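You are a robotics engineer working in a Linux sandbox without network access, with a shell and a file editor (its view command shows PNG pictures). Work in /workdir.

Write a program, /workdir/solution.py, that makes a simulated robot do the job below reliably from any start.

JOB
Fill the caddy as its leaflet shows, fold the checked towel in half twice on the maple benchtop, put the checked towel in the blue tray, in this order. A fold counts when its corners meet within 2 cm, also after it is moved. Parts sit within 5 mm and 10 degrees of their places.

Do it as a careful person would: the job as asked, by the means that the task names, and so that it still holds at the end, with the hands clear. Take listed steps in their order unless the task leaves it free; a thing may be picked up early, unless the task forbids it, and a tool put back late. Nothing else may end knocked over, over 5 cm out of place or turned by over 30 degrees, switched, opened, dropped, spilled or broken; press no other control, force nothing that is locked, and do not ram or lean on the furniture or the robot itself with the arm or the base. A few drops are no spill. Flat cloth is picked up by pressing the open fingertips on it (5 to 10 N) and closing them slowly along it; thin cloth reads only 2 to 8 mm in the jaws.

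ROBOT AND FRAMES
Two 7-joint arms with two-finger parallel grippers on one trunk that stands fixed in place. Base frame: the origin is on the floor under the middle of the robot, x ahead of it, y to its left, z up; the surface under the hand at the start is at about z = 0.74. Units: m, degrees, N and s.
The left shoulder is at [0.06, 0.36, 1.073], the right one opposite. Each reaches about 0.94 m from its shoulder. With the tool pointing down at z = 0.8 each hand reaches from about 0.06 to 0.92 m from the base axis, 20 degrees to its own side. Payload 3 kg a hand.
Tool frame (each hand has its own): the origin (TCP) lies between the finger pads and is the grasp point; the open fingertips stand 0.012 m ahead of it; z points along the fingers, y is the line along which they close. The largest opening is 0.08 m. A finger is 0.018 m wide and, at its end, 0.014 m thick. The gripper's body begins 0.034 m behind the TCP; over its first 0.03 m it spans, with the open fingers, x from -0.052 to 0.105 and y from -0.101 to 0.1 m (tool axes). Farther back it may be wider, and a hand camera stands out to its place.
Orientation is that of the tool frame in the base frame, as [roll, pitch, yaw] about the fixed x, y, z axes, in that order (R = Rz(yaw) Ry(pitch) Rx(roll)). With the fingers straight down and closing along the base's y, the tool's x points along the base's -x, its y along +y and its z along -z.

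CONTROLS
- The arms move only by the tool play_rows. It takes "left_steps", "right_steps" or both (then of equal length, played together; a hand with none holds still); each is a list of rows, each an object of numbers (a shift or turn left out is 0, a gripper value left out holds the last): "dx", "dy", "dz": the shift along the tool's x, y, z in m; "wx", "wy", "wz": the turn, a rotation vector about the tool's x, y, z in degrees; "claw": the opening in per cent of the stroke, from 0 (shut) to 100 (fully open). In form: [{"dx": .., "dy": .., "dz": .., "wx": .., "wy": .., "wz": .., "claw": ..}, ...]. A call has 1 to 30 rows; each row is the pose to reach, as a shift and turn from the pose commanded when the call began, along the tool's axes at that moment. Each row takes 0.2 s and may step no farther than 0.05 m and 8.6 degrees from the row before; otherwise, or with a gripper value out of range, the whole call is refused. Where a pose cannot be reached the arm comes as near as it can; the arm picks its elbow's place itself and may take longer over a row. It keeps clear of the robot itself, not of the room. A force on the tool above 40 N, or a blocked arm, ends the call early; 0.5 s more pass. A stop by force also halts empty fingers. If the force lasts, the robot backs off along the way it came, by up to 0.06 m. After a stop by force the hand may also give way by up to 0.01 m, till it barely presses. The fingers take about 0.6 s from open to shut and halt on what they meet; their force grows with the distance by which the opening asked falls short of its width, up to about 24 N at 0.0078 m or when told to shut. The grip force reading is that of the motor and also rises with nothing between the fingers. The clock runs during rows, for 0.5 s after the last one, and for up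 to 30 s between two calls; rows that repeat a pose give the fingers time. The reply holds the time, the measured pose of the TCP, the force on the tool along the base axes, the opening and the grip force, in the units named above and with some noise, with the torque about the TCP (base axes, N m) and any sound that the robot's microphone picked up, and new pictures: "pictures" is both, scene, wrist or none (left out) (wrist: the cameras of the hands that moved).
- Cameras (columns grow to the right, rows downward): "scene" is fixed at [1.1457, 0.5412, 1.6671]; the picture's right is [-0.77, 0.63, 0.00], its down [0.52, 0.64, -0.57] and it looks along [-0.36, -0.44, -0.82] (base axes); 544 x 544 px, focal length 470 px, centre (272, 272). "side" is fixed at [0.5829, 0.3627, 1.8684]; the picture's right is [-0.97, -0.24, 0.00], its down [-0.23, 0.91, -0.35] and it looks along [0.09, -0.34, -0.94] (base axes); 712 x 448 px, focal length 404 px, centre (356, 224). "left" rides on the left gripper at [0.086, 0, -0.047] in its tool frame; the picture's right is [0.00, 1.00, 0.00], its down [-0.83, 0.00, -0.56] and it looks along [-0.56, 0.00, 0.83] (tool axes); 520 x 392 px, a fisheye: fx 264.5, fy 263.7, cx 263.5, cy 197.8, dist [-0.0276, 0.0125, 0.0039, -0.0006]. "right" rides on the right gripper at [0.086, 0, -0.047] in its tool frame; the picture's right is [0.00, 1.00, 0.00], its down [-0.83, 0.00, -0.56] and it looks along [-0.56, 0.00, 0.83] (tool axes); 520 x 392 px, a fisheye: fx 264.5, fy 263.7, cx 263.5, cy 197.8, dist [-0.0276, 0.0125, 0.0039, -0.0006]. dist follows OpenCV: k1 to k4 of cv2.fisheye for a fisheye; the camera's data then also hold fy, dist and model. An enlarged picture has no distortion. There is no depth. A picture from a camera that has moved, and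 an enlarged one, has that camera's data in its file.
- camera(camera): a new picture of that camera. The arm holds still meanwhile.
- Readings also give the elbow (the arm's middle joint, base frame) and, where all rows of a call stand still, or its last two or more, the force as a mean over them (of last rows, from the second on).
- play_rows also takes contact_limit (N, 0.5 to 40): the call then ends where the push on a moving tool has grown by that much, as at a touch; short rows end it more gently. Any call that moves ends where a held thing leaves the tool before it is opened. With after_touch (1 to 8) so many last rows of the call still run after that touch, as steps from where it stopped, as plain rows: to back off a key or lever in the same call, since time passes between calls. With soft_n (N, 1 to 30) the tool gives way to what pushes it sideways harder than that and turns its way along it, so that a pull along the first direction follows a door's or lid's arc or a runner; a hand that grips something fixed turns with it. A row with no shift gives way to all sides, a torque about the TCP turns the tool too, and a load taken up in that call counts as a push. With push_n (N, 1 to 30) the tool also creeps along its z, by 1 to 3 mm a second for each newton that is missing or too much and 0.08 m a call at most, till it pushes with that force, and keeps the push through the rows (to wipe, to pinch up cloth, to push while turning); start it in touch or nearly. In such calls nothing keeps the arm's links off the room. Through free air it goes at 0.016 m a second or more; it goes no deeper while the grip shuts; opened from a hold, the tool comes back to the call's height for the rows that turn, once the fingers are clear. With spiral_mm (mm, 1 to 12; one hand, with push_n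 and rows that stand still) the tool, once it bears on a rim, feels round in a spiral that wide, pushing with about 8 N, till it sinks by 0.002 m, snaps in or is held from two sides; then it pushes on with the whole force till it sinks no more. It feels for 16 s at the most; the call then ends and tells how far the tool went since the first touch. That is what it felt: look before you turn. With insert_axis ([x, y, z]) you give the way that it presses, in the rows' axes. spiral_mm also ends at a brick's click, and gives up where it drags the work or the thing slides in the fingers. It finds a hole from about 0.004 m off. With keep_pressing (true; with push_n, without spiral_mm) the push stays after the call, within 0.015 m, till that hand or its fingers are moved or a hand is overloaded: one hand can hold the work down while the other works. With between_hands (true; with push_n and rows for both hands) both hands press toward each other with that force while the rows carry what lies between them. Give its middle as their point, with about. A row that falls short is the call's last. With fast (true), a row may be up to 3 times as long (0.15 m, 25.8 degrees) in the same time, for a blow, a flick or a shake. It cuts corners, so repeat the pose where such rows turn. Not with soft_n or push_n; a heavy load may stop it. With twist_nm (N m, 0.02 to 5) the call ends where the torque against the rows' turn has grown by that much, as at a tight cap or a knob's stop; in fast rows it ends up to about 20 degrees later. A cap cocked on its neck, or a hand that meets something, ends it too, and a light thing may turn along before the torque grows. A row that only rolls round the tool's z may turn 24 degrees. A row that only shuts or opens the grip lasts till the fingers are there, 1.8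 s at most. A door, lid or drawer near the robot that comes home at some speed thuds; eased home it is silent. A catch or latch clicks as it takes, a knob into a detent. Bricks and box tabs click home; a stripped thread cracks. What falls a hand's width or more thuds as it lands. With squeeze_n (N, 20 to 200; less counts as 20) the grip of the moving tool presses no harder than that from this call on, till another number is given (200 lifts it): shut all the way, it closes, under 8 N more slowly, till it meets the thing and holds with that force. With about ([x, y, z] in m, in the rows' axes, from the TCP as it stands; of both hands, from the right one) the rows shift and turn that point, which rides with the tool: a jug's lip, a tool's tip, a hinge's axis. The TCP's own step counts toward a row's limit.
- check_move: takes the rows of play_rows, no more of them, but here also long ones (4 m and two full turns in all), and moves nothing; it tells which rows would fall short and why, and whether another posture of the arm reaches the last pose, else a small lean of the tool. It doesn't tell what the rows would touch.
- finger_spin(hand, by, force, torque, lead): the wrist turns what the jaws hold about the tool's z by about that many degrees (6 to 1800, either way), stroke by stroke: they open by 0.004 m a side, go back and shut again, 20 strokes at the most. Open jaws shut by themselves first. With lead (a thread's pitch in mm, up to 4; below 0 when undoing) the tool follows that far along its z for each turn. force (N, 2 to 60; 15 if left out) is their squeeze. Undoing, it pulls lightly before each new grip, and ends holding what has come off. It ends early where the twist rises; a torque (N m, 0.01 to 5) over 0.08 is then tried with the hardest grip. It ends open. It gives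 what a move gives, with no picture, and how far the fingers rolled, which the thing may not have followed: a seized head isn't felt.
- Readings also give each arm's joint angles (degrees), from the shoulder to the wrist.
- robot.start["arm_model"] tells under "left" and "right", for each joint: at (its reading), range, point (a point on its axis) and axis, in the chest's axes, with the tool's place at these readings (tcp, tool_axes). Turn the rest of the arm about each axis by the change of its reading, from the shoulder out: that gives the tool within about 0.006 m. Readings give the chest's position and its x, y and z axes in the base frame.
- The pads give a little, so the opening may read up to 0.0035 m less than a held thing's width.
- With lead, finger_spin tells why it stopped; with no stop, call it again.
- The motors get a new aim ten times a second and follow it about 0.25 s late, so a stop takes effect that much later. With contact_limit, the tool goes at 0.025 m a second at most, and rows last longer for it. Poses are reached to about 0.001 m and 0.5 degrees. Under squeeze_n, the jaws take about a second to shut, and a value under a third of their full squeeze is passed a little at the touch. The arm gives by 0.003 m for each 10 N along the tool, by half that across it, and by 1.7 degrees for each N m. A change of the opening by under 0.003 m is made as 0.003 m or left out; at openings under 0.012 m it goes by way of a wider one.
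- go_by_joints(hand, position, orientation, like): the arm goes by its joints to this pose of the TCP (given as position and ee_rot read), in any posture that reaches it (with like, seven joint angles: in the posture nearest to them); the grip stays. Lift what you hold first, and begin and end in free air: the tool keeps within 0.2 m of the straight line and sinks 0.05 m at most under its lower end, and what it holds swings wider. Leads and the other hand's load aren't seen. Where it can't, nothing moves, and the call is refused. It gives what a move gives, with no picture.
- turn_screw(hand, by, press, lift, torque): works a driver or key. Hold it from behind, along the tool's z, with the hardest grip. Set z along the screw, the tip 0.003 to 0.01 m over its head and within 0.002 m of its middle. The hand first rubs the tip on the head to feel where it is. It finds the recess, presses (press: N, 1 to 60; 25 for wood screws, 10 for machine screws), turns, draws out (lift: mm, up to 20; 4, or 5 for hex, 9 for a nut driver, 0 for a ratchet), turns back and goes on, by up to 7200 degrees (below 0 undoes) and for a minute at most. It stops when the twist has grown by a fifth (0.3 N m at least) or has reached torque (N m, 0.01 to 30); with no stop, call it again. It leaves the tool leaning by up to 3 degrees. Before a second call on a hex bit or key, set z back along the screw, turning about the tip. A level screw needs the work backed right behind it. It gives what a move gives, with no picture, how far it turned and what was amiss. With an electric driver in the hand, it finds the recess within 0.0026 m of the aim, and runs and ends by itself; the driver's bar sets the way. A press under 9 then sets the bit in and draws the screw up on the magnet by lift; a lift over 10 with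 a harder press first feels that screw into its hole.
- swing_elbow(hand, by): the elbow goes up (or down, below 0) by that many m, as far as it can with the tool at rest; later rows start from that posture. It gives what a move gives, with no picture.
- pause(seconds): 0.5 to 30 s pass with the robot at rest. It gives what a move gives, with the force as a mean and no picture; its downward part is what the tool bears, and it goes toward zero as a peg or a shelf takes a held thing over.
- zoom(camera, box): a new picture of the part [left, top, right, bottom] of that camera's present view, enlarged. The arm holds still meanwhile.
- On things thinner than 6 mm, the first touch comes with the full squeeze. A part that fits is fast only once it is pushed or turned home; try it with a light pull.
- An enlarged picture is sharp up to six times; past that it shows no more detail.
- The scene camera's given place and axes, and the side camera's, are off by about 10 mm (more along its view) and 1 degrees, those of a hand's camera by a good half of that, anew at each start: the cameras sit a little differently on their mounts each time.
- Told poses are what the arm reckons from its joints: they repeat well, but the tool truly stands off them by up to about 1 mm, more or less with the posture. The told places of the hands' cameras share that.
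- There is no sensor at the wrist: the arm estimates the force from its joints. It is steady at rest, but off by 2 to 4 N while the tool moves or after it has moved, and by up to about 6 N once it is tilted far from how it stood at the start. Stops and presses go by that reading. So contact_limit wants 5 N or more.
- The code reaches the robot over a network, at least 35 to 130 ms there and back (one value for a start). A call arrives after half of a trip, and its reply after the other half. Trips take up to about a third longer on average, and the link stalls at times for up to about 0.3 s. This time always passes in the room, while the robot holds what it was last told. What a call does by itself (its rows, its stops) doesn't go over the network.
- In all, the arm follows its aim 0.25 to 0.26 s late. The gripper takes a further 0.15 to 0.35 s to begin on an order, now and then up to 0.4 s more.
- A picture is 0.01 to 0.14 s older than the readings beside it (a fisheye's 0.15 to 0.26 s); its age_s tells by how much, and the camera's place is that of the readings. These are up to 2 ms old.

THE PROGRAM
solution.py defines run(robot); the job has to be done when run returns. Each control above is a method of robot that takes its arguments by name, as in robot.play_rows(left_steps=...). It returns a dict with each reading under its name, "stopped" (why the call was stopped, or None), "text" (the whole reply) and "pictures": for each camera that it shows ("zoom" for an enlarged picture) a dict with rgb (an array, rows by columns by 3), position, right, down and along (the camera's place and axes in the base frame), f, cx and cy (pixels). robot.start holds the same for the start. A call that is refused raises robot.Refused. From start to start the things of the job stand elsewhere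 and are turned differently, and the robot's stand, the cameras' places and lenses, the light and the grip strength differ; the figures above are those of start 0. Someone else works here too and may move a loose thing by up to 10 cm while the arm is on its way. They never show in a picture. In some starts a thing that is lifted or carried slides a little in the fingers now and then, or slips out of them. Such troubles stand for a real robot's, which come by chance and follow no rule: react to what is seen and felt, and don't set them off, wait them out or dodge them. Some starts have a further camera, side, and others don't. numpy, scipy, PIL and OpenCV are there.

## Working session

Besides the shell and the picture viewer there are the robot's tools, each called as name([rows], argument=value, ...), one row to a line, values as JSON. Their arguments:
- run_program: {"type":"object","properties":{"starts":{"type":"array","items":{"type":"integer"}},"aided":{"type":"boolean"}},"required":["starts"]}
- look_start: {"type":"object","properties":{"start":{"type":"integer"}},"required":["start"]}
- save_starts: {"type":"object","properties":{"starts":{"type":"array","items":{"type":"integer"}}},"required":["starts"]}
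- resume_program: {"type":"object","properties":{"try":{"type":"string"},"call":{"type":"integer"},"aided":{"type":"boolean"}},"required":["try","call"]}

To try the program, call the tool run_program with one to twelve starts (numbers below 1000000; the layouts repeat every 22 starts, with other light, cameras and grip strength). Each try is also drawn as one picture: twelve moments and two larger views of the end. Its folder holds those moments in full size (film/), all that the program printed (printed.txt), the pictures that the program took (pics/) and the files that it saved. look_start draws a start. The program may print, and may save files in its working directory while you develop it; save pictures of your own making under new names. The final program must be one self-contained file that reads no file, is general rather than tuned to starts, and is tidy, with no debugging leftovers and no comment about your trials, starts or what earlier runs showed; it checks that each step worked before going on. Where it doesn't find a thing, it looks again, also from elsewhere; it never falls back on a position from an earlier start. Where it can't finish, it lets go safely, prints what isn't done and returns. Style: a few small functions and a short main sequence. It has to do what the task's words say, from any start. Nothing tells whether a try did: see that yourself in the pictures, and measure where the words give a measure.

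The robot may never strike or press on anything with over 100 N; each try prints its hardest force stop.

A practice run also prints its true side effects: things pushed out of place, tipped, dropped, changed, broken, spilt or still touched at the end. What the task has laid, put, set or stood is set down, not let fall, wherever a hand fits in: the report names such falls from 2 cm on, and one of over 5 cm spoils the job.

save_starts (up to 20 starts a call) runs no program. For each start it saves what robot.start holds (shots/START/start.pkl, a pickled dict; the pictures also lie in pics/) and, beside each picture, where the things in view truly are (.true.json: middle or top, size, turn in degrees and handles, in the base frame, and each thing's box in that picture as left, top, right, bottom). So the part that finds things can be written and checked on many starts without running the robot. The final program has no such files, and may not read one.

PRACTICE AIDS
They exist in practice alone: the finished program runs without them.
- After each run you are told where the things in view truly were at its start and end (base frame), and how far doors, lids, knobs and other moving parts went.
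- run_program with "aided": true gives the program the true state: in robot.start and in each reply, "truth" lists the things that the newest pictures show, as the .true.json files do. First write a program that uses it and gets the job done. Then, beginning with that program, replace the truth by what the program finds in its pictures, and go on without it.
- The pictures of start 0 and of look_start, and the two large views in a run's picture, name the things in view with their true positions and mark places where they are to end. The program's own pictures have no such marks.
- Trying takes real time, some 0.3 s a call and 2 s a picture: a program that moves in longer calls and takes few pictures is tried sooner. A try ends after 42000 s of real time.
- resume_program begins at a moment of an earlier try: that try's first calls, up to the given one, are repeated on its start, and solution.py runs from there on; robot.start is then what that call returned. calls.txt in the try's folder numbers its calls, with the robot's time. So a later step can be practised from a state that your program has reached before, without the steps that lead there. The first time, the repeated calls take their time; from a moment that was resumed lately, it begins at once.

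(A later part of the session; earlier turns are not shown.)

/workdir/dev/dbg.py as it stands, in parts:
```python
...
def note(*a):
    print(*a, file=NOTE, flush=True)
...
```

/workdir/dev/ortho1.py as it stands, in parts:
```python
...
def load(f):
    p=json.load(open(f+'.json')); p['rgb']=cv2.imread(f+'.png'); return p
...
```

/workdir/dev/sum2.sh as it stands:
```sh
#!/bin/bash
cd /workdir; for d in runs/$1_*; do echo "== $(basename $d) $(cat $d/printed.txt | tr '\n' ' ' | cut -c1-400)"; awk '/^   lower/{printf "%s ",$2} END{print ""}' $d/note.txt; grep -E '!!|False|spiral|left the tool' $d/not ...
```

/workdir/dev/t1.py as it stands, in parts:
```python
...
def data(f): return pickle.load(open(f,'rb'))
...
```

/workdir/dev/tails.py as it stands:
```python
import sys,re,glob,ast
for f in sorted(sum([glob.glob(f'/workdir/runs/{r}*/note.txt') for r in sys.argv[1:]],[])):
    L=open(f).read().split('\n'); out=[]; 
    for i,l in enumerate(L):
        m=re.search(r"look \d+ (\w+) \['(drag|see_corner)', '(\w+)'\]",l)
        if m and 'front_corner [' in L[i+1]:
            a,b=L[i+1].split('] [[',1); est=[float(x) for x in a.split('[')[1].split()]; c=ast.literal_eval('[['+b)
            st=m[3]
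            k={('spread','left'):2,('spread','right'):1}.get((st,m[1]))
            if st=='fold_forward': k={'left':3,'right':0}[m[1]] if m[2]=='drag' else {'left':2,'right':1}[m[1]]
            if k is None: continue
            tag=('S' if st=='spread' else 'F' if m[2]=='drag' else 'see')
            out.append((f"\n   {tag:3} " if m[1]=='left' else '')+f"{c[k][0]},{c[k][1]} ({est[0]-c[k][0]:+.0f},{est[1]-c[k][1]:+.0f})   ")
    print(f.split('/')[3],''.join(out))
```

run_program(starts=[220,221,222,225,228,229,230,231,114,151], aided=true)

```text
start 220: the program ran to its end; ended at 445 s after 214 calls; force stops 0; side effects: none; picture: runs/075_start220/film.png
truly, at the start (base frame, m): seasoning caddy middle [0.854, -0.351, 0.753], turned -96.0 degrees; wholegrain mustard pot middle [0.711, -0.283, 0.778], turned -96.0 degrees; cayenne tin middle [0.702, -0.11, 0.779], turned -48.0 degrees; cornstarch shaker middle [0.715, -0.362, 0.783], turned -67.0 degrees; small salt shaker middle [0.79, -0.112, 0.774], turned -52.0 degrees; tablespoon scoop middle [0.592, -0.322, 0.75], turned -74.0 degrees; teaspoon scoop middle [0.577, -0.167, 0.748], turned -74.0 degrees; checked towel middle [0.767, 0.067, 0.745], its own corners [[0.588, 0.21, 0.744], [0.809, 0.107, 0.763], [0.916, -0.11, 0.741], [0.9, 0.208, 0.741]], 65% lying open; maple benchtop top [0.93, 0.0, 0.74], turned -90.0 degrees; linen tray top [0.786, 0.397, 0.744], turned -85.0 degrees; blue tray middle [0.786, 0.397, 0.75], turned -85.0 degrees
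truly, at the end (base frame, m): seasoning caddy middle [0.855, -0.351, 0.753], turned -96.0 degrees; wholegrain mustard pot middle [0.893, -0.265, 0.784], turned -81.0 degrees; cayenne tin middle [0.886, -0.329, 0.785], turned 85.0 degrees; cornstarch shaker middle [0.882, -0.39, 0.789], turned -62.0 degrees; small salt shaker middle [0.874, -0.455, 0.78], turned -48.0 degrees; tablespoon scoop middle [0.822, -0.283, 0.756], turned -96.0 degrees; teaspoon scoop middle [0.808, -0.408, 0.754], turned -95.0 degrees; checked towel middle [0.782, 0.397, 0.748], its own corners [[0.681, 0.462, 0.75], [0.685, 0.459, 0.748], [0.685, 0.459, 0.746], [0.684, 0.453, 0.745]], 26% lying open; maple benchtop top [0.93, 0.0, 0.74], turned -90.0 degrees; linen tray top [0.786, 0.397, 0.744], turned -85.0 degrees; blue tray middle [0.786, 0.397, 0.75], turned -85.0 degrees
real 879 sim 444.8

start 221: the program ran to its end; ended at 449 s after 209 calls; force stops 0; side effects: none; picture: runs/075_start221/film.png
truly, at the start (base frame, m): seasoning caddy middle [0.838, -0.261, 0.753], turned -85.0 degrees; wholegrain mustard pot middle [0.705, -0.28, 0.778], turned -72.0 degrees; cayenne tin middle [0.695, -0.071, 0.779], turned -66.0 degrees; cornstarch shaker middle [0.713, -0.38, 0.783], turned -80.0 degrees; small salt shaker middle [0.694, -0.204, 0.774], turned -77.0 degrees; tablespoon scoop middle [0.626, -0.34, 0.75], turned -76.0 degrees; teaspoon scoop middle [0.616, -0.163, 0.748], turned -85.0 degrees; checked towel middle [0.767, 0.066, 0.745], its own corners [[0.588, 0.21, 0.744], [0.809, 0.107, 0.763], [0.916, -0.11, 0.741], [0.9, 0.207, 0.741]], 65% lying open; maple benchtop top [0.93, 0.0, 0.74], turned -90.0 degrees; linen tray top [0.862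, 0.413, 0.744], turned -119.0 degrees; blue tray middle [0.862, 0.413, 0.75], turned -119.0 degrees
truly, at the end (base frame, m): seasoning caddy middle [0.838, -0.261, 0.753], turned -85.0 degrees; wholegrain mustard pot middle [0.859, -0.169, 0.784], turned -66.0 degrees; cayenne tin middle [0.865, -0.233, 0.785], turned 97.0 degrees; cornstarch shaker middle [0.871, -0.295, 0.789], turned -83.0 degrees; small salt shaker middle [0.878, -0.359, 0.78], turned -81.0 degrees; tablespoon scoop middle [0.792, -0.201, 0.756], turned -84.0 degrees; teaspoon scoop middle [0.805, -0.326, 0.754], turned -83.0 degrees; checked towel middle [0.593, 0.146, 0.744], its own corners [[0.503, 0.225, 0.732], [0.507, 0.222, 0.733], [0.505, 0.22, 0.73], [0.509, 0.213, 0.723]], 26% lying open; maple benchtop top [0.93, 0.0, 0.74], turned -90.0 degrees; linen tray top [0.862, 0.413, 0.744], turned -119.0 degrees
Stopped: stopped in row 10 (left hand): the held thing left the tool; the commanded pose is now the measured one. Not done: put the towel in the tray.
real 812 sim 449.2

start 222: the program ran to its end; ended at 556 s after 251 calls; force stops 0; side effects: none; picture: runs/075_start222/film.png
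truly, at the start (base frame, m): seasoning caddy middle [0.846, -0.319, 0.753], turned -87.0 degrees; wholegrain mustard pot middle [0.698, -0.279, 0.778], turned -85.0 degrees; cayenne tin middle [0.778, -0.134, 0.779], turned -55.0 degrees; cornstarch shaker middle [0.716, -0.408, 0.783], turned -77.0 degrees; small salt shaker middle [0.7, -0.208, 0.774], turned -97.0 degrees; tablespoon scoop middle [0.638, -0.378, 0.75], turned -100.0 degrees; teaspoon scoop middle [0.608, -0.05, 0.748], turned -96.0 degrees; checked towel middle [0.767, 0.067, 0.745], its own corners [[0.588, 0.21, 0.744], [0.809, 0.107, 0.763], [0.916, -0.11, 0.741], [0.9, 0.208, 0.741]], 65% lying open; maple benchtop top [0.93, 0.0, 0.74], turned -90.0 degrees; linen tray top [0.789, 0.417, 0.744], turned -80.0 degrees; blue tray middle [0.789, 0.417, 0.75], turned -80.0 degrees
truly, at the end (base frame, m): seasoning caddy middle [0.846, -0.319, 0.753], turned -87.0 degrees; wholegrain mustard pot middle [0.873, -0.228, 0.784], turned -81.0 degrees; cayenne tin middle [0.874, -0.293, 0.785], turned 93.0 degrees; cornstarch shaker middle [0.878, -0.355, 0.789], turned -74.0 degrees; small salt shaker middle [0.882, -0.419, 0.78], turned -94.0 degrees; tablespoon scoop middle [0.707, -0.35, 0.754], turned -88.0 degrees; teaspoon scoop middle [0.608, -0.05, 0.748], turned -96.0 degrees; checked towel middle [0.767, 0.067, 0.745], its own corners [[0.588, 0.21, 0.744], [0.809, 0.107, 0.763], [0.916, -0.11, 0.741], [0.9, 0.208, 0.741]], 65% lying open; maple benchtop top [0.93, 0.0, 0.74], turned -90.0 degrees; linen tray top [0.789, 0.417, 0.744], turned -80.0 degrees; blue tray middle [0.789, 0.417, 0.75], turned -80.0 degrees
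Looking again: stopped in row 6 (right hand): the held thing left the tool; the commanded pose is now the measured one.
Looking again: the tablespoon is not where it should be.
Looking again: the tablespoon is not where it should be.
Looking again: the tablespoon is not where it should be.
Looking again: the tablespoon is not where it should be.
Looking again: the tablespoon is not where it should be.
Looking again: the tablespoon is not where it should be.
Looking again: the tablespoon is not where it should be.
Looking again: the tablespoon is not where it should be.
Looking again: the tablespoon is not where it should be.
Looking again: the tablespoon is not where it should be.
Looking again: the tablespoon is not where it should be.
Looking again: the tablespoon is not where it should be.
Looking again: the tablespoon is not where it should be.
Stopped: not in the caddy: tablespoon, teaspoon. Not done: fill the caddy, fold the towel twice, put the towel in the tray.
real 524 sim 556.1

start 225: the program ran to its end; ended at 436 s after 207 calls; force stops 0; side effects: none; picture: runs/075_start225/film.png
truly, at the start (base frame, m): seasoning caddy middle [0.848, -0.282, 0.753], turned -81.0 degrees; wholegrain mustard pot middle [0.704, -0.285, 0.778], turned -104.0 degrees; cayenne tin middle [0.664, -0.042, 0.779], turned -100.0 degrees; cornstarch shaker middle [0.664, -0.4, 0.783], turned -84.0 degrees; small salt shaker middle [0.723, -0.212, 0.774], turned -81.0 degrees; tablespoon scoop middle [0.582, -0.286, 0.75], turned -104.0 degrees; teaspoon scoop middle [0.651, -0.177, 0.748], turned -73.0 degrees; checked towel middle [0.767, 0.066, 0.745], its own corners [[0.588, 0.21, 0.744], [0.809, 0.107, 0.763], [0.916, -0.11, 0.741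], [0.9, 0.207, 0.741]], 65% lying open; maple benchtop top [0.93, 0.0, 0.74], turned -90.0 degrees; linen tray top [0.749, 0.403, 0.744], turned -82.0 degrees; blue tray middle [0.749, 0.403, 0.75], turned -82.0 degrees
truly, at the end (base frame, m): seasoning caddy middle [0.848, -0.282, 0.753], turned -81.0 degrees; wholegrain mustard pot middle [0.864, -0.188, 0.784], turned -104.0 degrees; cayenne tin middle [0.873, -0.252, 0.785], turned 99.0 degrees; cornstarch shaker middle [0.884, -0.314, 0.789], turned -84.0 degrees; small salt shaker middle [0.894, -0.375, 0.78], turned -81.0 degrees; tablespoon scoop middle [0.798, -0.226, 0.756], turned -80.0 degrees; teaspoon scoop middle [0.819, -0.351, 0.754], turned -80.0 degrees; checked towel middle [0.741, 0.404, 0.749], its own corners [[0.637, 0.467, 0.75], [0.643, 0.464, 0.748], [0.638, 0.46, 0.746], [0.639, 0.455, 0.745]], 27% lying open; maple benchtop top [0.93, 0.0, 0.74], turned -90.0 degrees; linen tray top [0.749, 0.403, 0.744], turned -82.0 degrees; blue tray middle [0.749, 0.403, 0.75], turned -82.0 degrees
real 818 sim 436.1

start 228: the program ran to its end; ended at 539 s after 260 calls; force stops 0; side effects: none; picture: runs/075_start228/film.png
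truly, at the start (base frame, m): seasoning caddy middle [0.836, -0.345, 0.753], turned -82.0 degrees; wholegrain mustard pot middle [0.785, -0.16, 0.778], turned -90.0 degrees; cayenne tin middle [0.701, -0.166, 0.779], turned -105.0 degrees; cornstarch shaker middle [0.674, -0.402, 0.783], turned -63.0 degrees; small salt shaker middle [0.698, -0.263, 0.774], turned -95.0 degrees; tablespoon scoop middle [0.581, -0.304, 0.75], turned -91.0 degrees; teaspoon scoop middle [0.572, -0.102, 0.748], turned -85.0 degrees; checked towel middle [0.767, 0.066, 0.745], its own corners [[0.588, 0.21, 0.744], [0.809, 0.107, 0.763], [0.916, -0.11, 0.741], [0.9, 0.207, 0.741]], 65% lying open; maple benchtop top [0.93, 0.0, 0.74], turned -90.0 degrees; linen tray top [0.836, 0.436, 0.744], turned -103.0 degrees
truly, at the end (base frame, m): seasoning caddy middle [0.836, -0.345, 0.753], turned -82.0 degrees; wholegrain mustard pot middle [0.853, -0.252, 0.784], turned -92.0 degrees; cayenne tin middle [0.861, -0.316, 0.785], turned 98.0 degrees; cornstarch shaker middle [0.871, -0.378, 0.789], turned -62.0 degrees; small salt shaker middle [0.88, -0.439, 0.78], turned -96.0 degrees; tablespoon scoop middle [0.789, -0.286, 0.756], turned -82.0 degrees; teaspoon scoop middle [0.806, -0.412, 0.754], turned -81.0 degrees; checked towel middle [0.827, 0.444, 0.748], its own corners [[0.746, 0.536, 0.749], [0.753, 0.535, 0.748], [0.751, 0.53, 0.746], [0.752, 0.525, 0.745]], 27% lying open; maple benchtop top [0.93, 0.0, 0.74], turned -90.0 degrees; linen tray top [0.836, 0.436, 0.744], turned -103.0 degrees; blue tray middle [0.836, 0.436, 0.75], turned -103.0 degrees
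Looking again: stopped in row 5 (right hand): the held thing left the tool; the commanded pose is now the measured one.
Looking again: the cornstarch shaker is not where it should be.
Looking again: stopped in row 7 (right hand): the held thing left the tool; the commanded pose is now the measured one.
real 831 sim 538.5

start 229: the program ran to its end; ended at 566 s after 248 calls; force stops 0; side effects: none; picture: runs/075_start229/film.png
truly, at the start (base frame, m): seasoning caddy middle [0.839, -0.311, 0.753], turned -91.0 degrees; wholegrain mustard pot middle [0.703, -0.288, 0.778], turned -107.0 degrees; cayenne tin middle [0.693, -0.064, 0.779], turned -76.0 degrees; cornstarch shaker middle [0.709, -0.421, 0.783], turned -102.0 degrees; small salt shaker middle [0.765, -0.127, 0.774], turned -98.0 degrees; tablespoon scoop middle [0.631, -0.287, 0.75], turned -84.0 degrees; teaspoon scoop middle [0.583, -0.082, 0.748], turned -78.0 degrees; checked towel middle [0.767, 0.066, 0.745], its own corners [[0.588, 0.21, 0.744], [0.809, 0.107, 0.763], [0.916, -0.11, 0.741], [0.9, 0.207, 0.741]], 65% lying open; maple benchtop top [0.93, 0.0, 0.74], turned -90.0 degrees; linen tray top [0.739, 0.385, 0.744], turned -112.0 degrees; blue tray middle [0.739, 0.385, 0.75], turned -112.0 degrees
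truly, at the end (base frame, m): seasoning caddy middle [0.839, -0.311, 0.753], turned -91.0 degrees; wholegrain mustard pot middle [0.871, -0.221, 0.784], turned -106.0 degrees; cayenne tin middle [0.869, -0.286, 0.785], turned 89.0 degrees; cornstarch shaker middle [0.868, -0.348, 0.789], turned -103.0 degrees; small salt shaker middle [0.867, -0.411, 0.78], turned -100.0 degrees; tablespoon scoop middle [0.643, -0.31, 0.754], turned -73.0 degrees; teaspoon scoop middle [0.583, -0.082, 0.748], turned -78.0 degrees; checked towel middle [0.767, 0.066, 0.745], its own corners [[0.588, 0.21, 0.744], [0.809, 0.107, 0.763], [0.916, -0.11, 0.741], [0.9, 0.207, 0.741]], 65% lying open; maple benchtop top [0.93, 0.0, 0.74], turned -90.0 degrees; linen tray top [0.739, 0.385, 0.744], turned -112.0 degrees; blue tray middle [0.739, 0.385, 0.75], turned -112.0 degrees
Looking again: stopped in row 6 (right hand): the held thing left the tool; the commanded pose is now the measured one.
Looking again: stopped in row 3 (right hand): the held thing left the tool; the commanded pose is now the measured one.
Looking again: the caddy or the tablespoon was not seen.
Looking again: the caddy or the tablespoon was not seen.
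Looking again: the caddy or the tablespoon was not seen.
Looking again: the tablespoon is not where it should be.
Looking again: the tablespoon is not where it should be.
Looking again: the caddy or the tablespoon was not seen.
Looking again: the tablespoon is not where it should be.
Looking again: the tablespoon is not where it should be.
Looking again: the caddy or the tablespoon was not seen.
Looking again: the tablespoon is not where it should be.
Looking again: the tablespoon is not where it should be.
Looking again: the tablespoon is not where it should be.
Stopped: not in the caddy: tablespoon, teaspoon. Not done: fill the caddy, fold the towel twice, put the towel in the tray.
real 562 sim 566.4

start 230: the program ran to its end; ended at 430 s after 207 calls; force stops 0; side effects: none; picture: runs/075_start230/film.png
truly, at the start (base frame, m): seasoning caddy middle [0.854, -0.351, 0.753], turned -99.0 degrees; wholegrain mustard pot middle [0.697, -0.291, 0.778], turned -103.0 degrees; cayenne tin middle [0.721, -0.172, 0.779], turned -51.0 degrees; cornstarch shaker middle [0.711, -0.374, 0.783], turned -102.0 degrees; small salt shaker middle [0.793, -0.12, 0.774], turned -110.0 degrees; tablespoon scoop middle [0.61, -0.28, 0.75], turned -79.0 degrees; teaspoon scoop middle [0.629, -0.079, 0.748], turned -57.0 degrees; checked towel middle [0.767, 0.066, 0.745], its own corners [[0.588, 0.21, 0.744], [0.809, 0.107, 0.763], [0.916, -0.11, 0.741], [0.9, 0.207, 0.741]], 65% lying open; maple benchtop top [0.93, 0.0, 0.74], turned -90.0 degrees; linen tray top [0.713, 0.406, 0.744], turned -87.0 degrees; blue tray middle [0.713, 0.406, 0.75], turned -87.0 degrees
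truly, at the end (base frame, m): seasoning caddy middle [0.854, -0.351, 0.753], turned -99.0 degrees; wholegrain mustard pot middle [0.897, -0.267, 0.784], turned -80.0 degrees; cayenne tin middle [0.888, -0.331, 0.785], turned 82.0 degrees; cornstarch shaker middle [0.878, -0.392, 0.789], turned -101.0 degrees; small salt shaker middle [0.869, -0.454, 0.78], turned -104.0 degrees; tablespoon scoop middle [0.824, -0.282, 0.756], turned -100.0 degrees; teaspoon scoop middle [0.804, -0.406, 0.754], turned -97.0 degrees; checked towel middle [0.703, 0.406, 0.749], its own corners [[0.609, 0.481, 0.747], [0.616, 0.48, 0.747], [0.607, 0.471, 0.747], [0.606, 0.468, 0.745]], 27% lying open; maple benchtop top [0.93, 0.0, 0.74], turned -90.0 degrees; linen tray top [0.712, 0.406, 0.744], turned -87.0 degrees; blue tray middle [0.712, 0.406, 0.75], turned -87.0 degrees
real 812 sim 430.0

start 231: the program ran to its end; ended at 679 s after 320 calls; force stops 0; side effects: none; picture: runs/075_start231/film.png
truly, at the start (base frame, m): seasoning caddy middle [0.851, -0.29, 0.753], turned -82.0 degrees; wholegrain mustard pot middle [0.716, -0.292, 0.778], turned -85.0 degrees; cayenne tin middle [0.715, -0.135, 0.779], turned -92.0 degrees; cornstarch shaker middle [0.725, -0.39, 0.783], turned -87.0 degrees; small salt shaker middle [0.693, -0.226, 0.774], turned -78.0 degrees; tablespoon scoop middle [0.636, -0.346, 0.75], turned -68.0 degrees; teaspoon scoop middle [0.647, -0.14, 0.748], turned -118.0 degrees; checked towel middle [0.767, 0.066, 0.745], its own corners [[0.588, 0.21, 0.744], [0.809, 0.107, 0.763], [0.916, -0.11, 0.741], [0.9, 0.207, 0.741]], 65% lying open; maple benchtop top [0.93, 0.0, 0.74], turned -90.0 degrees; linen tray top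 [0.792, 0.397, 0.744], turned -76.0 degrees; blue tray middle [0.792, 0.397, 0.75], turned -76.0 degrees
truly, at the end (base frame, m): seasoning caddy middle [0.851, -0.29, 0.753], turned -82.0 degrees; wholegrain mustard pot middle [0.868, -0.197, 0.784], turned -75.0 degrees; cayenne tin middle [0.877, -0.26, 0.785], turned 99.0 degrees; cornstarch shaker middle [0.887, -0.323, 0.789], turned -63.0 degrees; small salt shaker middle [0.895, -0.384, 0.78], turned -80.0 degrees; tablespoon scoop middle [0.804, -0.234, 0.756], turned -81.0 degrees; teaspoon scoop middle [0.82, -0.358, 0.754], turned -80.0 degrees; checked towel middle [0.779, 0.398, 0.748], its own corners [[0.672, 0.454, 0.748], [0.679, 0.454, 0.748], [0.674, 0.446, 0.746], [0.675, 0.44, 0.745]], 27% lying open; maple benchtop top [0.93, 0.0, 0.74], turned -90.0 degrees; linen tray top [0.79, 0.396, 0.744], turned -76.0 degrees; blue tray middle [0.79, 0.396, 0.75], turned -76.0 degrees
Looking again: stopped in row 5 (right hand): the held thing left the tool; the commanded pose is now the measured one.
Looking again: stopped in row 8 (right hand): the held thing left the tool; the commanded pose is now the measured one.
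Looking again: stopped in row 6 (right hand): the held thing left the tool; the commanded pose is now the measured one.
real 996 sim 678.6

start 114: the program ran to its end; ended at 444 s after 211 calls; force stops 0; side effects: none; picture: runs/075_start114/film.png
truly, at the start (base frame, m): seasoning caddy middle [0.836, -0.271, 0.753], turned -96.0 degrees; wholegrain mustard pot middle [0.702, -0.275, 0.778], turned -77.0 degrees; cayenne tin middle [0.716, -0.082, 0.779], turned -62.0 degrees; cornstarch shaker middle [0.694, -0.387, 0.783], turned -89.0 degrees; small salt shaker middle [0.63, -0.093, 0.774], turned -111.0 degrees; tablespoon scoop middle [0.604, -0.325, 0.75], turned -93.0 degrees; teaspoon scoop middle [0.629, -0.172, 0.748], turned -95.0 degrees; checked towel middle [0.767, 0.066, 0.745], its own corners [[0.588, 0.21, 0.744], [0.809, 0.107, 0.763], [0.916, -0.11, 0.741], [0.9, 0.207, 0.741]], 65% lying open; maple benchtop top [0.93, 0.0, 0.74], turned -90.0 degrees; linen tray top [0.745, 0.35, 0.744], turned -94.0 degrees; blue tray middle [0.745, 0.35, 0.75], turned -94.0 degrees
truly, at the end (base frame, m): seasoning caddy middle [0.836, -0.271, 0.753], turned -96.0 degrees; wholegrain mustard pot middle [0.877, -0.185, 0.784], turned -93.0 degrees; cayenne tin middle [0.869, -0.25, 0.785], turned 83.0 degrees; cornstarch shaker middle [0.861, -0.31, 0.789], turned -84.0 degrees; small salt shaker middle [0.854, -0.374, 0.78], turned -107.0 degrees; tablespoon scoop middle [0.804, -0.203, 0.756], turned -97.0 degrees; teaspoon scoop middle [0.791, -0.329, 0.754], turned -96.0 degrees; checked towel middle [0.738, 0.359, 0.756], its own corners [[0.641, 0.434, 0.757], [0.646, 0.432, 0.756], [0.664, 0.423, 0.745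], [0.656, 0.342, 0.745]], 24% lying open; maple benchtop top [0.93, 0.0, 0.74], turned -90.0 degrees; linen tray top [0.745, 0.35, 0.744], turned -94.0 degrees; blue tray middle [0.745, 0.35, 0.75], turned -94.0 degrees
real 853 sim 443.8

start 151: the program ran to its end; ended at 439 s after 212 calls; force stops 0; side effects: none; picture: runs/075_start151/film.png
truly, at the start (base frame, m): seasoning caddy middle [0.85, -0.266, 0.753], turned -93.0 degrees; wholegrain mustard pot middle [0.712, -0.295, 0.778], turned -80.0 degrees; cayenne tin middle [0.715, -0.047, 0.779], turned -79.0 degrees; cornstarch shaker middle [0.774, -0.456, 0.783], turned -119.0 degrees; small salt shaker middle [0.722, -0.211, 0.774], turned -109.0 degrees; tablespoon scoop middle [0.595, -0.321, 0.75], turned -104.0 degrees; teaspoon scoop middle [0.583, -0.145, 0.748], turned -92.0 degrees; checked towel middle [0.767, 0.066, 0.745], its own corners [[0.588, 0.21, 0.744], [0.809, 0.107, 0.763], [0.916, -0.11, 0.741], [0.9, 0.207, 0.741]], 65% lying open; maple benchtop top [0.93, 0.0, 0.74], turned -90.0 degrees; linen tray top [0.731, 0.391, 0.744], turned -117.0 degrees; blue tray middle [0.731, 0.391, 0.75], turned -117.0 degrees
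truly, at the end (base frame, m): seasoning caddy middle [0.85, -0.266, 0.753], turned -93.0 degrees; wholegrain mustard pot middle [0.885, -0.178, 0.784], turned -83.0 degrees; cayenne tin middle [0.882, -0.241, 0.785], turned 87.0 degrees; cornstarch shaker middle [0.878, -0.303, 0.789], turned -122.0 degrees; small salt shaker middle [0.873, -0.367, 0.78], turned -113.0 degrees; tablespoon scoop middle [0.814, -0.199, 0.756], turned -93.0 degrees; teaspoon scoop middle [0.807, -0.326, 0.754], turned -93.0 degrees; checked towel middle [0.739, 0.403, 0.758], its own corners [[0.675, 0.499, 0.749], [0.69, 0.493, 0.745], [0.694, 0.495, 0.745], [0.793, 0.45, 0.753]], 23% lying open; maple benchtop top [0.93, 0.0, 0.74], turned -90.0 degrees; linen tray top [0.73, 0.391, 0.744], turned -117.0 degrees; blue tray middle [0.73, 0.391, 0.75], turned -117.0 degrees
real 808 sim 439.1
```

```bash
cd /workdir; for s in 220 221 225 228 230 231 114 151; do echo == $s; grep -E "^   (free_lane|pinch |fold_forward|fold_sideways|take_stack|lay_in_tray)" runs/075_start$s/note.txt | sed 's/pairs//' | cut -c4-170; grep -A3 "'see_corner', 'fold_sideways'" runs/075_start$s/note.txt | tail -4 | head -2 | tail -1 | cut -c1-40; grep -B1 "^   take_stack" runs/075_start$s/note.txt | head -1; done; python dev/tails.py 075
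```

```text
== 220
free_lane [0.531 0.055]
pinch True [ 0.602  0.157  0.753 -0.597  0.     0.   ] 0.0104 0.756
pinch True [   0.872    0.19     0.753 -167.336  -16.       0.   ] 0.0022 0.7582
fold_forward 54 call 171 352.1  [9, 13, 314, 314, 322, 306] top 0.757 [[510, -120, 741], [514, -112, 741], [510, 202, 742], [510, 194, 741]]
pinch True [   0.691   -0.106    0.756 -180.      -4.       5.   ] 0.0026 0.7636
fold_sideways 60 call 197 411.5  [7, 10, 15, 3, 8, 9] top 0.765 [[501, 203, 741], [507, 199, 741], [509, 201, 741], [509, 193, 741]]
take_stack 61 call 204 425.1  [6, 6, 11, 4, 9, 5] top 1.038 [[661, 112, 1038], [661, 112, 1032], [663, 115, 1030], [660, 111, 1027]]
lay_in_tray 65 call 213 442.2  [5, 6, 11, 2, 6, 7] top 0.766 [[681, 462, 750], [685, 459, 748], [685, 459, 746], [684, 453, 745]]
   front_corner [500.3 205.8] [[501, 203
   draw 425.1 0.0041 0.0122
== 221
free_lane [0.529 0.063]
pinch True [ 0.601  0.156  0.753 -0.448  0.     0.   ] 0.0119 0.7563
pinch True [   0.873    0.185    0.753 -168.737  -18.       0.   ] 0.0025 0.7576
fold_forward 52 call 172 369.4  [9, 11, 315, 314, 322, 307] top 0.757 [[505, -103, 741], [510, -95, 741], [504, 219, 741], [504, 212, 741]]
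pinch True [   0.685   -0.091    0.756 -180.       0.       5.   ] 0.0034 0.7562
fold_sideways 58 call 198 430.5  [6, 11, 18, 3, 7, 13] top 0.766 [[501, 223, 741], [504, 218, 741], [502, 217, 741], [502, 209, 741]]
   front_corner [498.9 224.7] [[501, 223
== 225
free_lane [0.529 0.064]
pinch True [ 0.602  0.158  0.753 -0.81   0.     0.   ] 0.0115 0.756
pinch True [   0.87     0.19     0.753 -167.614  -16.       0.   ] 0.0022 0.7574
fold_forward 50 call 164 344.3  [8, 9, 314, 314, 320, 308] top 0.757 [[509, -103, 741], [514, -97, 741], [503, 217, 741], [506, 211, 741]]
pinch True [   0.69    -0.088    0.756 -180.       0.       5.   ] 0.0022 0.7586
fold_sideways 56 call 190 403.1  [7, 8, 15, 4, 6, 10] top 0.765 [[498, 220, 741], [505, 216, 741], [502, 215, 741], [505, 209, 741]]
take_stack 57 call 197 416.5  [9, 5, 16, 3, 10, 8] top 1.045 [[660, 130, 1045], [661, 130, 1036], [659, 128, 1035], [658, 126, 1030]]
lay_in_tray 61 call 206 433.7  [7, 5, 13, 7, 8, 10] top 0.767 [[637, 467, 750], [643, 464, 748], [638, 460, 746], [639, 455, 745]]
   front_corner [496.5 222.1] [[498, 220
   draw 416.5 0.0042 0.0125
== 228
free_lane [0.531 0.055]
pinch True [ 0.599  0.155  0.753 -4.427  0.     0.   ] 0.0117 0.7545
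pinch True [   0.879    0.182    0.753 -169.799  -20.       0.   ] 0.0023 0.7565
fold_forward 66 call 217 444.1  [9, 10, 314, 314, 320, 308] top 0.758 [[504, -108, 741], [510, -102, 741], [503, 212, 741], [506, 206, 741]]
pinch True [   0.686   -0.097    0.756 -180.       0.       5.   ] 0.002 0.7607
fold_sideways 72 call 243 503.8  [8, 6, 16, 5, 10, 12] top 0.762 [[494, 213, 741], [502, 213, 741], [503, 209, 741], [506, 204, 741]]
take_stack 73 call 250 517.7  [8, 7, 17, 5, 11, 12] top 1.047 [[659, 121, 1047], [661, 125, 1040], [659, 123, 1036], [658, 120, 1030]]
lay_in_tray 77 call 259 535.6  [7, 5, 13, 6, 8, 10] top 0.763 [[746, 536, 749], [753, 535, 748], [751, 530, 746], [752, 525, 745]]
   front_corner [491.6 217.3] [[494, 213
   draw 517.7 0.0043 0.0126
== 230
free_lane [0.529 0.055]
pinch True [ 0.601  0.157  0.753 -0.679  0.     0.   ] 0.0108 0.7564
pinch True [   0.872    0.185    0.753 -168.683  -16.       0.   ] 0.0022 0.7573
fold_forward 50 call 164 336.8  [9, 8, 316, 315, 322, 309] top 0.757 [[507, -109, 741], [512, -102, 741], [502, 213, 741], [503, 207, 741]]
pinch True [   0.688   -0.094    0.756 -180.       0.       5.   ] 0.0019 0.7612
fold_sideways 56 call 190 396.9  [7, 7, 17, 12, 11, 17] top 0.764 [[499, 221, 741], [506, 220, 741], [499, 210, 741], [501, 205, 741]]
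take_stack 57 call 197 410.7  [9, 6, 17, 11, 12, 16] top 1.043 [[661, 133, 1043], [663, 136, 1035], [657, 127, 1034], [656, 123, 1030]]
lay_in_tray 61 call 206 427.5  [7, 4, 13, 13, 10, 16] top 0.767 [[609, 481, 747], [616, 480, 747], [607, 471, 747], [606, 468, 745]]
   front_corner [497.8 223.2] [[499, 221
   draw 410.7 0.0043 0.0124
== 231
free_lane [0.53  0.055]
pinch True [ 0.603  0.157  0.753 -0.564  0.     0.   ] 0.012 0.7575
pinch True [   0.872    0.191    0.753 -167.242  -16.       0.   ] 0.0024 0.7583
fold_forward 90 call 277 584.0  [10, 10, 316, 315, 322, 309] top 0.757 [[505, -114, 741], [511, -107, 741], [504, 208, 741], [506, 202, 741]]
pinch True [   0.685   -0.1      0.756 -180.       0.       5.   ] 0.0018 0.7601
fold_sideways 96 call 303 644.5  [9, 10, 15, 9, 6, 13] top 0.763 [[497, 204, 741], [505, 200, 741], [500, 205, 741], [502, 199, 741]]
take_stack 97 call 310 658.4  [11, 5, 18, 9, 14, 12] top 1.051 [[664, 122, 1051], [665, 124, 1040], [660, 117, 1039], [658, 115, 1035]]
lay_in_tray 101 call 319 676.0  [7, 6, 15, 10, 8, 15] top 0.766 [[672, 454, 748], [679, 454, 748], [674, 446, 746], [675, 440, 745]]
   front_corner [499.6 207.9] [[497, 204
   draw 658.4 0.0045 0.0126
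== 114
free_lane [0.529 0.045]
pinch True [ 0.599  0.157  0.753 -3.888  0.     0.   ] 0.0108 0.7553
pinch True [   0.877    0.173    0.753 -171.539  -20.       0.   ] 0.0029 0.7586
fold_forward 52 call 168 345.6  [8, 9, 315, 311, 317, 309] top 0.758 [[507, -128, 741], [512, -122, 741], [496, 189, 741], [505, 187, 741]]
pinch True [   0.689   -0.113    0.756 -180.      -4.       5.   ] 0.0022 0.7632
fold_sideways 58 call 194 405.9  [8, 8, 20, 19, 17, 18] top 0.767 [[493, 190, 741], [501, 190, 741], [490, 184, 741], [497, 181, 741]]
take_stack 59 call 201 423.9  [13, 257, 299, 48, 56, 294] top 1.048 [[670, 93, 1048], [663, 104, 1045], [665, 119, 999], [538, 69, 781]]
lay_in_tray 63 call 210 441.1  [5, 81, 94, 23, 28, 91] top 0.779 [[641, 434, 757], [646, 432, 756], [664, 423, 745], [656, 342, 745]]
   front_corner [489.8 188.8] [[493, 190
   draw 423.9 0.0035 0.0125
== 151
free_lane [0.529 0.049]
pinch True [ 0.6    0.156  0.753 -3.507  0.     0.   ] 0.0119 0.7562
pinch True [   0.878    0.183    0.753 -169.514  -20.       0.   ] 0.0023 0.7571
fold_forward 52 call 169 344.4  [7, 11, 314, 313, 317, 309] top 0.758 [[506, -128, 741], [510, -123, 741], [493, 189, 741], [504, 186, 741]]
pinch True [   0.684   -0.112    0.756 -180.      -2.       5.   ] 0.0023 0.7572
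fold_sideways 58 call 195 404.6  [5, 11, 14, 6, 4, 10] top 0.77 [[490, 190, 741], [495, 190, 741], [491, 187, 741], [501, 184, 741]]
take_stack 59 call 202 418.6  [11, 17, 42, 27, 37, 34] top 1.038 [[664, 108, 1027], [668, 114, 1019], [672, 127, 996], [660, 120, 987]]
lay_in_tray 63 call 211 436.0  [17, 109, 128, 4, 20, 112] top 0.78 [[675, 499, 749], [690, 493, 745], [694, 495, 745], [793, 450, 753]]
   front_corner [487.6 195.1] [[490, 190
   draw 418.6 0.0043 0.0116
075_start114 
   S   502,205 (+1,-2)   509,-104 (-5,-7)   
   S   504,206 (+1,-2)   512,-104 (-4,-7)   
   see 504,206 (+2,-3)   512,-104 (-4,-7)   
   F   496,182 (+1,-0)   513,-133 (+1,-0)   
   F   504,187 (+2,+0)   513,-129 (+1,-1)   
075_start151 
   S   498,203 (+2,-2)   505,-111 (-3,-2)   
   S   498,203 (+1,-1)   505,-112 (-1,-2)   
   S   509,206 (+1,-1)   513,-110 (-1,-1)   
   see 509,206 (+1,-2)   513,-110 (-2,-1)   
   F   503,186 (+2,-1)   514,-129 (+0,-0)   
075_start220 
   S   518,207 (+1,-2)   524,-108 (+0,-2)   
   S   508,207 (+1,-2)   512,-108 (+1,-5)   
   see 508,207 (+2,-2)   512,-108 (-0,-4)   
   F   503,189 (+0,-1)   516,-125 (+1,-2)   
   F   506,190 (-1,-1)   516,-124 (+1,-2)   
   F   509,194 (+2,-0)   517,-121 (+2,-2)   
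075_start221 
   S   499,222 (+3,+2)   504,-90 (-0,-4)   
   S   507,225 (+1,+1)   508,-89 (+0,-3)   
   see 507,225 (+2,-1)   508,-89 (-1,-2)   
   F   499,210 (+2,+4)   505,-105 (+2,-3)   
   F   504,212 (+2,+4)   508,-103 (+1,-3)   
075_start222 
075_start225 
   S   508,232 (-0,-0)   499,-80 (-0,-4)   
   S   512,229 (+0,-1)   511,-86 (-1,-1)   
   see 512,229 (+1,-1)   511,-86 (-1,-2)   
   F   507,211 (-0,+0)   512,-104 (+1,-0)   
075_start228 
   S   513,221 (-1,-2)   506,-95 (+0,-5)   
   see 513,221 (-1,-1)   507,-95 (-0,-3)   
   F   507,207 (+0,+0)   508,-107 (+3,-7)   
075_start229 
075_start230 
   S   498,216 (+2,-1)   506,-97 (+1,-3)   
   S   510,221 (+1,-1)   507,-94 (+1,-2)   
   see 510,221 (+2,-1)   508,-94 (-1,-2)   
   F   503,207 (+3,+2)   508,-109 (+1,-2)   
075_start231 
   S   494,208 (-0,-3)   499,-105 (+0,-5)   
   S   500,210 (+2,-1)   504,-103 (-1,-4)   
   S   510,213 (-0,-2)   512,-102 (-0,-2)   
   see 510,213 (-0,-3)   512,-102 (-1,-2)   
   F   503,191 (-1,-1)   515,-124 (+2,-1)   
   F   505,193 (-1,-1)   515,-124 (+1,-0)   
   F   512,198 (+0,+0)   517,-118 (+2,-1)   
   F   506,202 (-0,+0)   506,-114 (+2,-2)   
```

```bash
cd /workdir; for d in runs/0{66,67,71,75}_*; do awk -v d=$(basename $d) '/plan_move/{p=$0} /left the tool/{print d, substr(p,14,120), "|", $1, $8}' $d/note.txt; done | sed 's/  */ /g'; echo; grep -h 'plan_move t' runs/075_start22[01458]/note.txt | sed 's/  */ /g'; grep -A6 'left the tool' runs/075_start221/note.txt | cut -c1-200;  grep -A22 'left the tool' runs/075_start222/note.txt | grep -v look | cut -c1-200
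```

```text
067_start147 mustard pot [ 0.71 -0.299 0.799 0. 15. 0. ] [ 0.862 -0.173 0.805 3.927 15. 0. ] | 18 6
067_start3 teaspoon [ 0.595 -0.199 0.76 62.482 0. 10. ] [ 0.813 -0.406 0.766 100.21 0. 10. ] | 140 12
071_start3 cornstarch shaker [ 0.672 -0.403 0.809 -50. 15. 0. ] [ 0.875 -0.351 0.816 -49.211 15. 0. ] | 47 3
071_start3 cornstarch shaker [ 0.648 -0.48 0.768 -91.386 -45. 0. ] [ 0.65 -0.41 0.809 -91.386 45. 0. ] | 87 6
071_start3 cornstarch shaker [ 0.648 -0.515 0.768 -88.131 -45. 0. ] [ 0.646 -0.446 0.809 -88.131 45. 0. ] | 107 16
071_start3 cornstarch shaker [ 0.646 -0.449 0.809 -50. 15. 0. ] [ 0.875 -0.351 0.816 -49.631 15. 0. ] | 126 5
075_start151 teaspoon [ 0.583 -0.16 0.76 87.729 0. 10. ] [ 0.803 -0.342 0.766 86.484 0. 10. ] | 198 2
075_start221 teaspoon [ 0.615 -0.18 0.76 95.772 0. 10. ] [ 0.806 -0.343 0.766 96.165 0. 10. ] | 202 10
075_start221 teaspoon [ 0.615 -0.18 0.76 95.772 0. 10. ] [ 0.806 -0.343 0.766 96.165 0. 10. ] | !! hand):
075_start222 tablespoon [ 0.638 -0.384 0.764 -99.613 0. -20. ] [ 0.802 -0.265 0.77 -86.71 0. -20. ] | 75 6
075_start228 cayenne tin [ 0.699 -0.166 0.809 165.21 5. 0. ] [ 0.862 -0.316 0.815 8.683 5. 0. ] | 32 5
075_start228 teaspoon [ 0.572 -0.122 0.76 95.873 0. 10. ] [ 0.809 -0.43 0.766 98.597 0. 10. ] | 124 7
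075_start229 cornstarch shaker [ 0.71 -0.421 0.809 60. 15. 0. ] [ 0.869 -0.347 0.816 59.113 15. 0. ] | 48 6
075_start229 tablespoon [ 0.632 -0.291 0.764 96.085 0. 20. ] [ 0.8 -0.25 0.77 88.912 0. 20. ] | 94 3
075_start231 mustard pot [ 0.716 -0.293 0.799 -30. 15. 0. ] [ 0.869 -0.197 0.805 -21.704 15. 0. ] | 18 5
075_start231 cornstarch shaker [ 0.725 -0.39 0.809 -50. 25. 0. ] [ 0.887 -0.322 0.816 -51.483 25. 0. ] | 66 8
075_start231 cornstarch shaker [ 0.713 -0.479 0.768 -90.108 -45. 0. ] [ 0.713 -0.41 0.809 -90.108 45. 0. ] | 105 6

 plan_move tablespoon [ 0.594 -0.328 0.764 106.229 0. 20. ] [ 0.819 -0.29 0.77 84.882 0. 20. ]
 plan_move teaspoon [ 0.581 -0.186 0.76 106.971 0. 10. ] [ 0.808 -0.427 0.766 85.043 0. 10. ]
 plan_move tablespoon [ 0.627 -0.344 0.764 -74.858 0. -20. ] [ 0.792 -0.207 0.77 -84.303 0. -20. ]
 plan_move teaspoon [ 0.615 -0.18 0.76 95.772 0. 10. ] [ 0.806 -0.343 0.766 96.165 0. 10. ]
 plan_move tablespoon [ 0.58 -0.29 0.764 76.153 0. 20. ] [ 0.797 -0.231 0.77 99.669 0. 20. ]
 plan_move teaspoon [ 0.656 -0.192 0.76 -73.086 0. -10. ] [ 0.821 -0.368 0.766 -80.439 0. -10. ]
 plan_move tablespoon [ 0.581 -0.311 0.764 -89.864 0. -20. ] [ 0.787 -0.294 0.77 -81.666 0. -20. ]
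 plan_move teaspoon [ 0.572 -0.122 0.76 95.873 0. 10. ] [ 0.809 -0.43 0.766 98.597 0. 10. ]
 plan_move teaspoon [ 0.661 -0.214 0.76 -73.306 0. -10. ] [ 0.808 -0.429 0.766 -81.439 0. -10. ]
202 437.7 ['take_stack', 'run'] stopped in row 10 (left hand): the held thing left the tool; the commanded pose is now the measured one 
   !! take_stack stopped in row 10 (left hand): the held thing left the tool; the commanded pose is now the measured one
75 156.6 ['carry', 'move_part'] stopped in row 6 (right hand): the held thing left the tool; the commanded pose is now the measured one 
   locate caddy True [  0.848  -0.318   0.    273.433   0.      0.   ] 0.73 err [1.6, 0.9, 0.0] 0.4 0
   locate caddy True [  0.848  -0.318   0.    273.432   0.      0.   ] 0.72 err [1.6, 0.9, 0.0] 0.4 0
   locate mustard pot True [  0.873  -0.226   0.006 273.755   0.      0.   ] 0.74 err [0.4, 1.6, 0.0] -0.2 0
   locate cayenne tin True [  0.875  -0.292   0.007 273.934   0.      0.   ] 0.83 err [0.6, 1.3, 1.1] 0.9 0
   locate cornstarch shaker True [  0.88   -0.354   0.006 273.198   0.      0.   ] 0.79 err [1.6, 0.9, 0.0] 0.2 0
   locate salt shaker True [  0.885  -0.418   0.006 273.29    0.      0.   ] 0.75 err [2.7, 1.3, 0.1] 0.3 0
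   locate tablespoon True [  0.71   -0.351   0.    274.878   0.      0.   ] 0.38 err [3.0, -1.2, -4.0] 2.9 90
   locate teaspoon True [  0.606  -0.051   0.    264.38    0.      0.   ] 0.74 err [-2.2, -1.4, 0.0] 0.4 0
   plan_move tablespoon [  0.71   -0.356   0.764 -85.122   0.    -20.   ] [  0.804  -0.262   0.77  -86.568   0.    -20.   ]
   !! confirm the tablespoon is not where it should be
   locate caddy True [  0.849  -0.319   0.    273.503   0.      0.   ] 0.63 err [2.7, 0.5, 0.0] 0.5 0
   locate caddy True [  0.849  -0.318   0.    273.508   0.      0.   ] 0.62 err [2.7, 0.5, 0.0] 0.5 0
   locate mustard pot True [  0.874  -0.227   0.006 273.755   0.      0.   ] 0.7 err [1.5, 1.5, 0.0] -0.2 0
```

```bash
cd /workdir; python - <<'E'
import pickle,cv2,numpy as np,re
ims=[]
for r in ['075_start222','075_start229']:
    D=pickle.load(open(f'runs/{r}/data.pkl','rb'))
    idx=[i for i,d in enumerate(D) if d['tag']=='confirm']
    L=open(f'runs/{r}/note.txt').read()
    k=int(re.findall(r'look (\d+) right[^\n]*\n   confirm tablespoon',L)[1])
    for i in (k,idx[-1]):
        im=np.ascontiguousarray(D[i]['view']['rgb'][...,::-1]); im=cv2.resize(im[80:340,130:400],None,fx=1.8,fy=1.8,interpolation=cv2.INTER_CUBIC); cv2.putText(im,f'{r[4:]} {i}',(4,16),0,0.6,(0,255,255),2); ims.append(im)
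    print(D[-1]['truth']['tablespoon scoop'])
cv2.imwrite('view/m.png',np.hstack(ims))
E
```

```text
{'name': 'tablespoon scoop', 'centre': [0.707, -0.35, 0.754], 'size': [0.09, 0.037, 0.02], 'yaw': -88.0, 'tilt': 90, 'foot_top_z': [0.728, 0.78]}
{'name': 'tablespoon scoop', 'centre': [0.643, -0.31, 0.754], 'size': [0.09, 0.037, 0.02], 'yaw': -73.0, 'tilt': 90, 'foot_top_z': [0.728, 0.78]}
```

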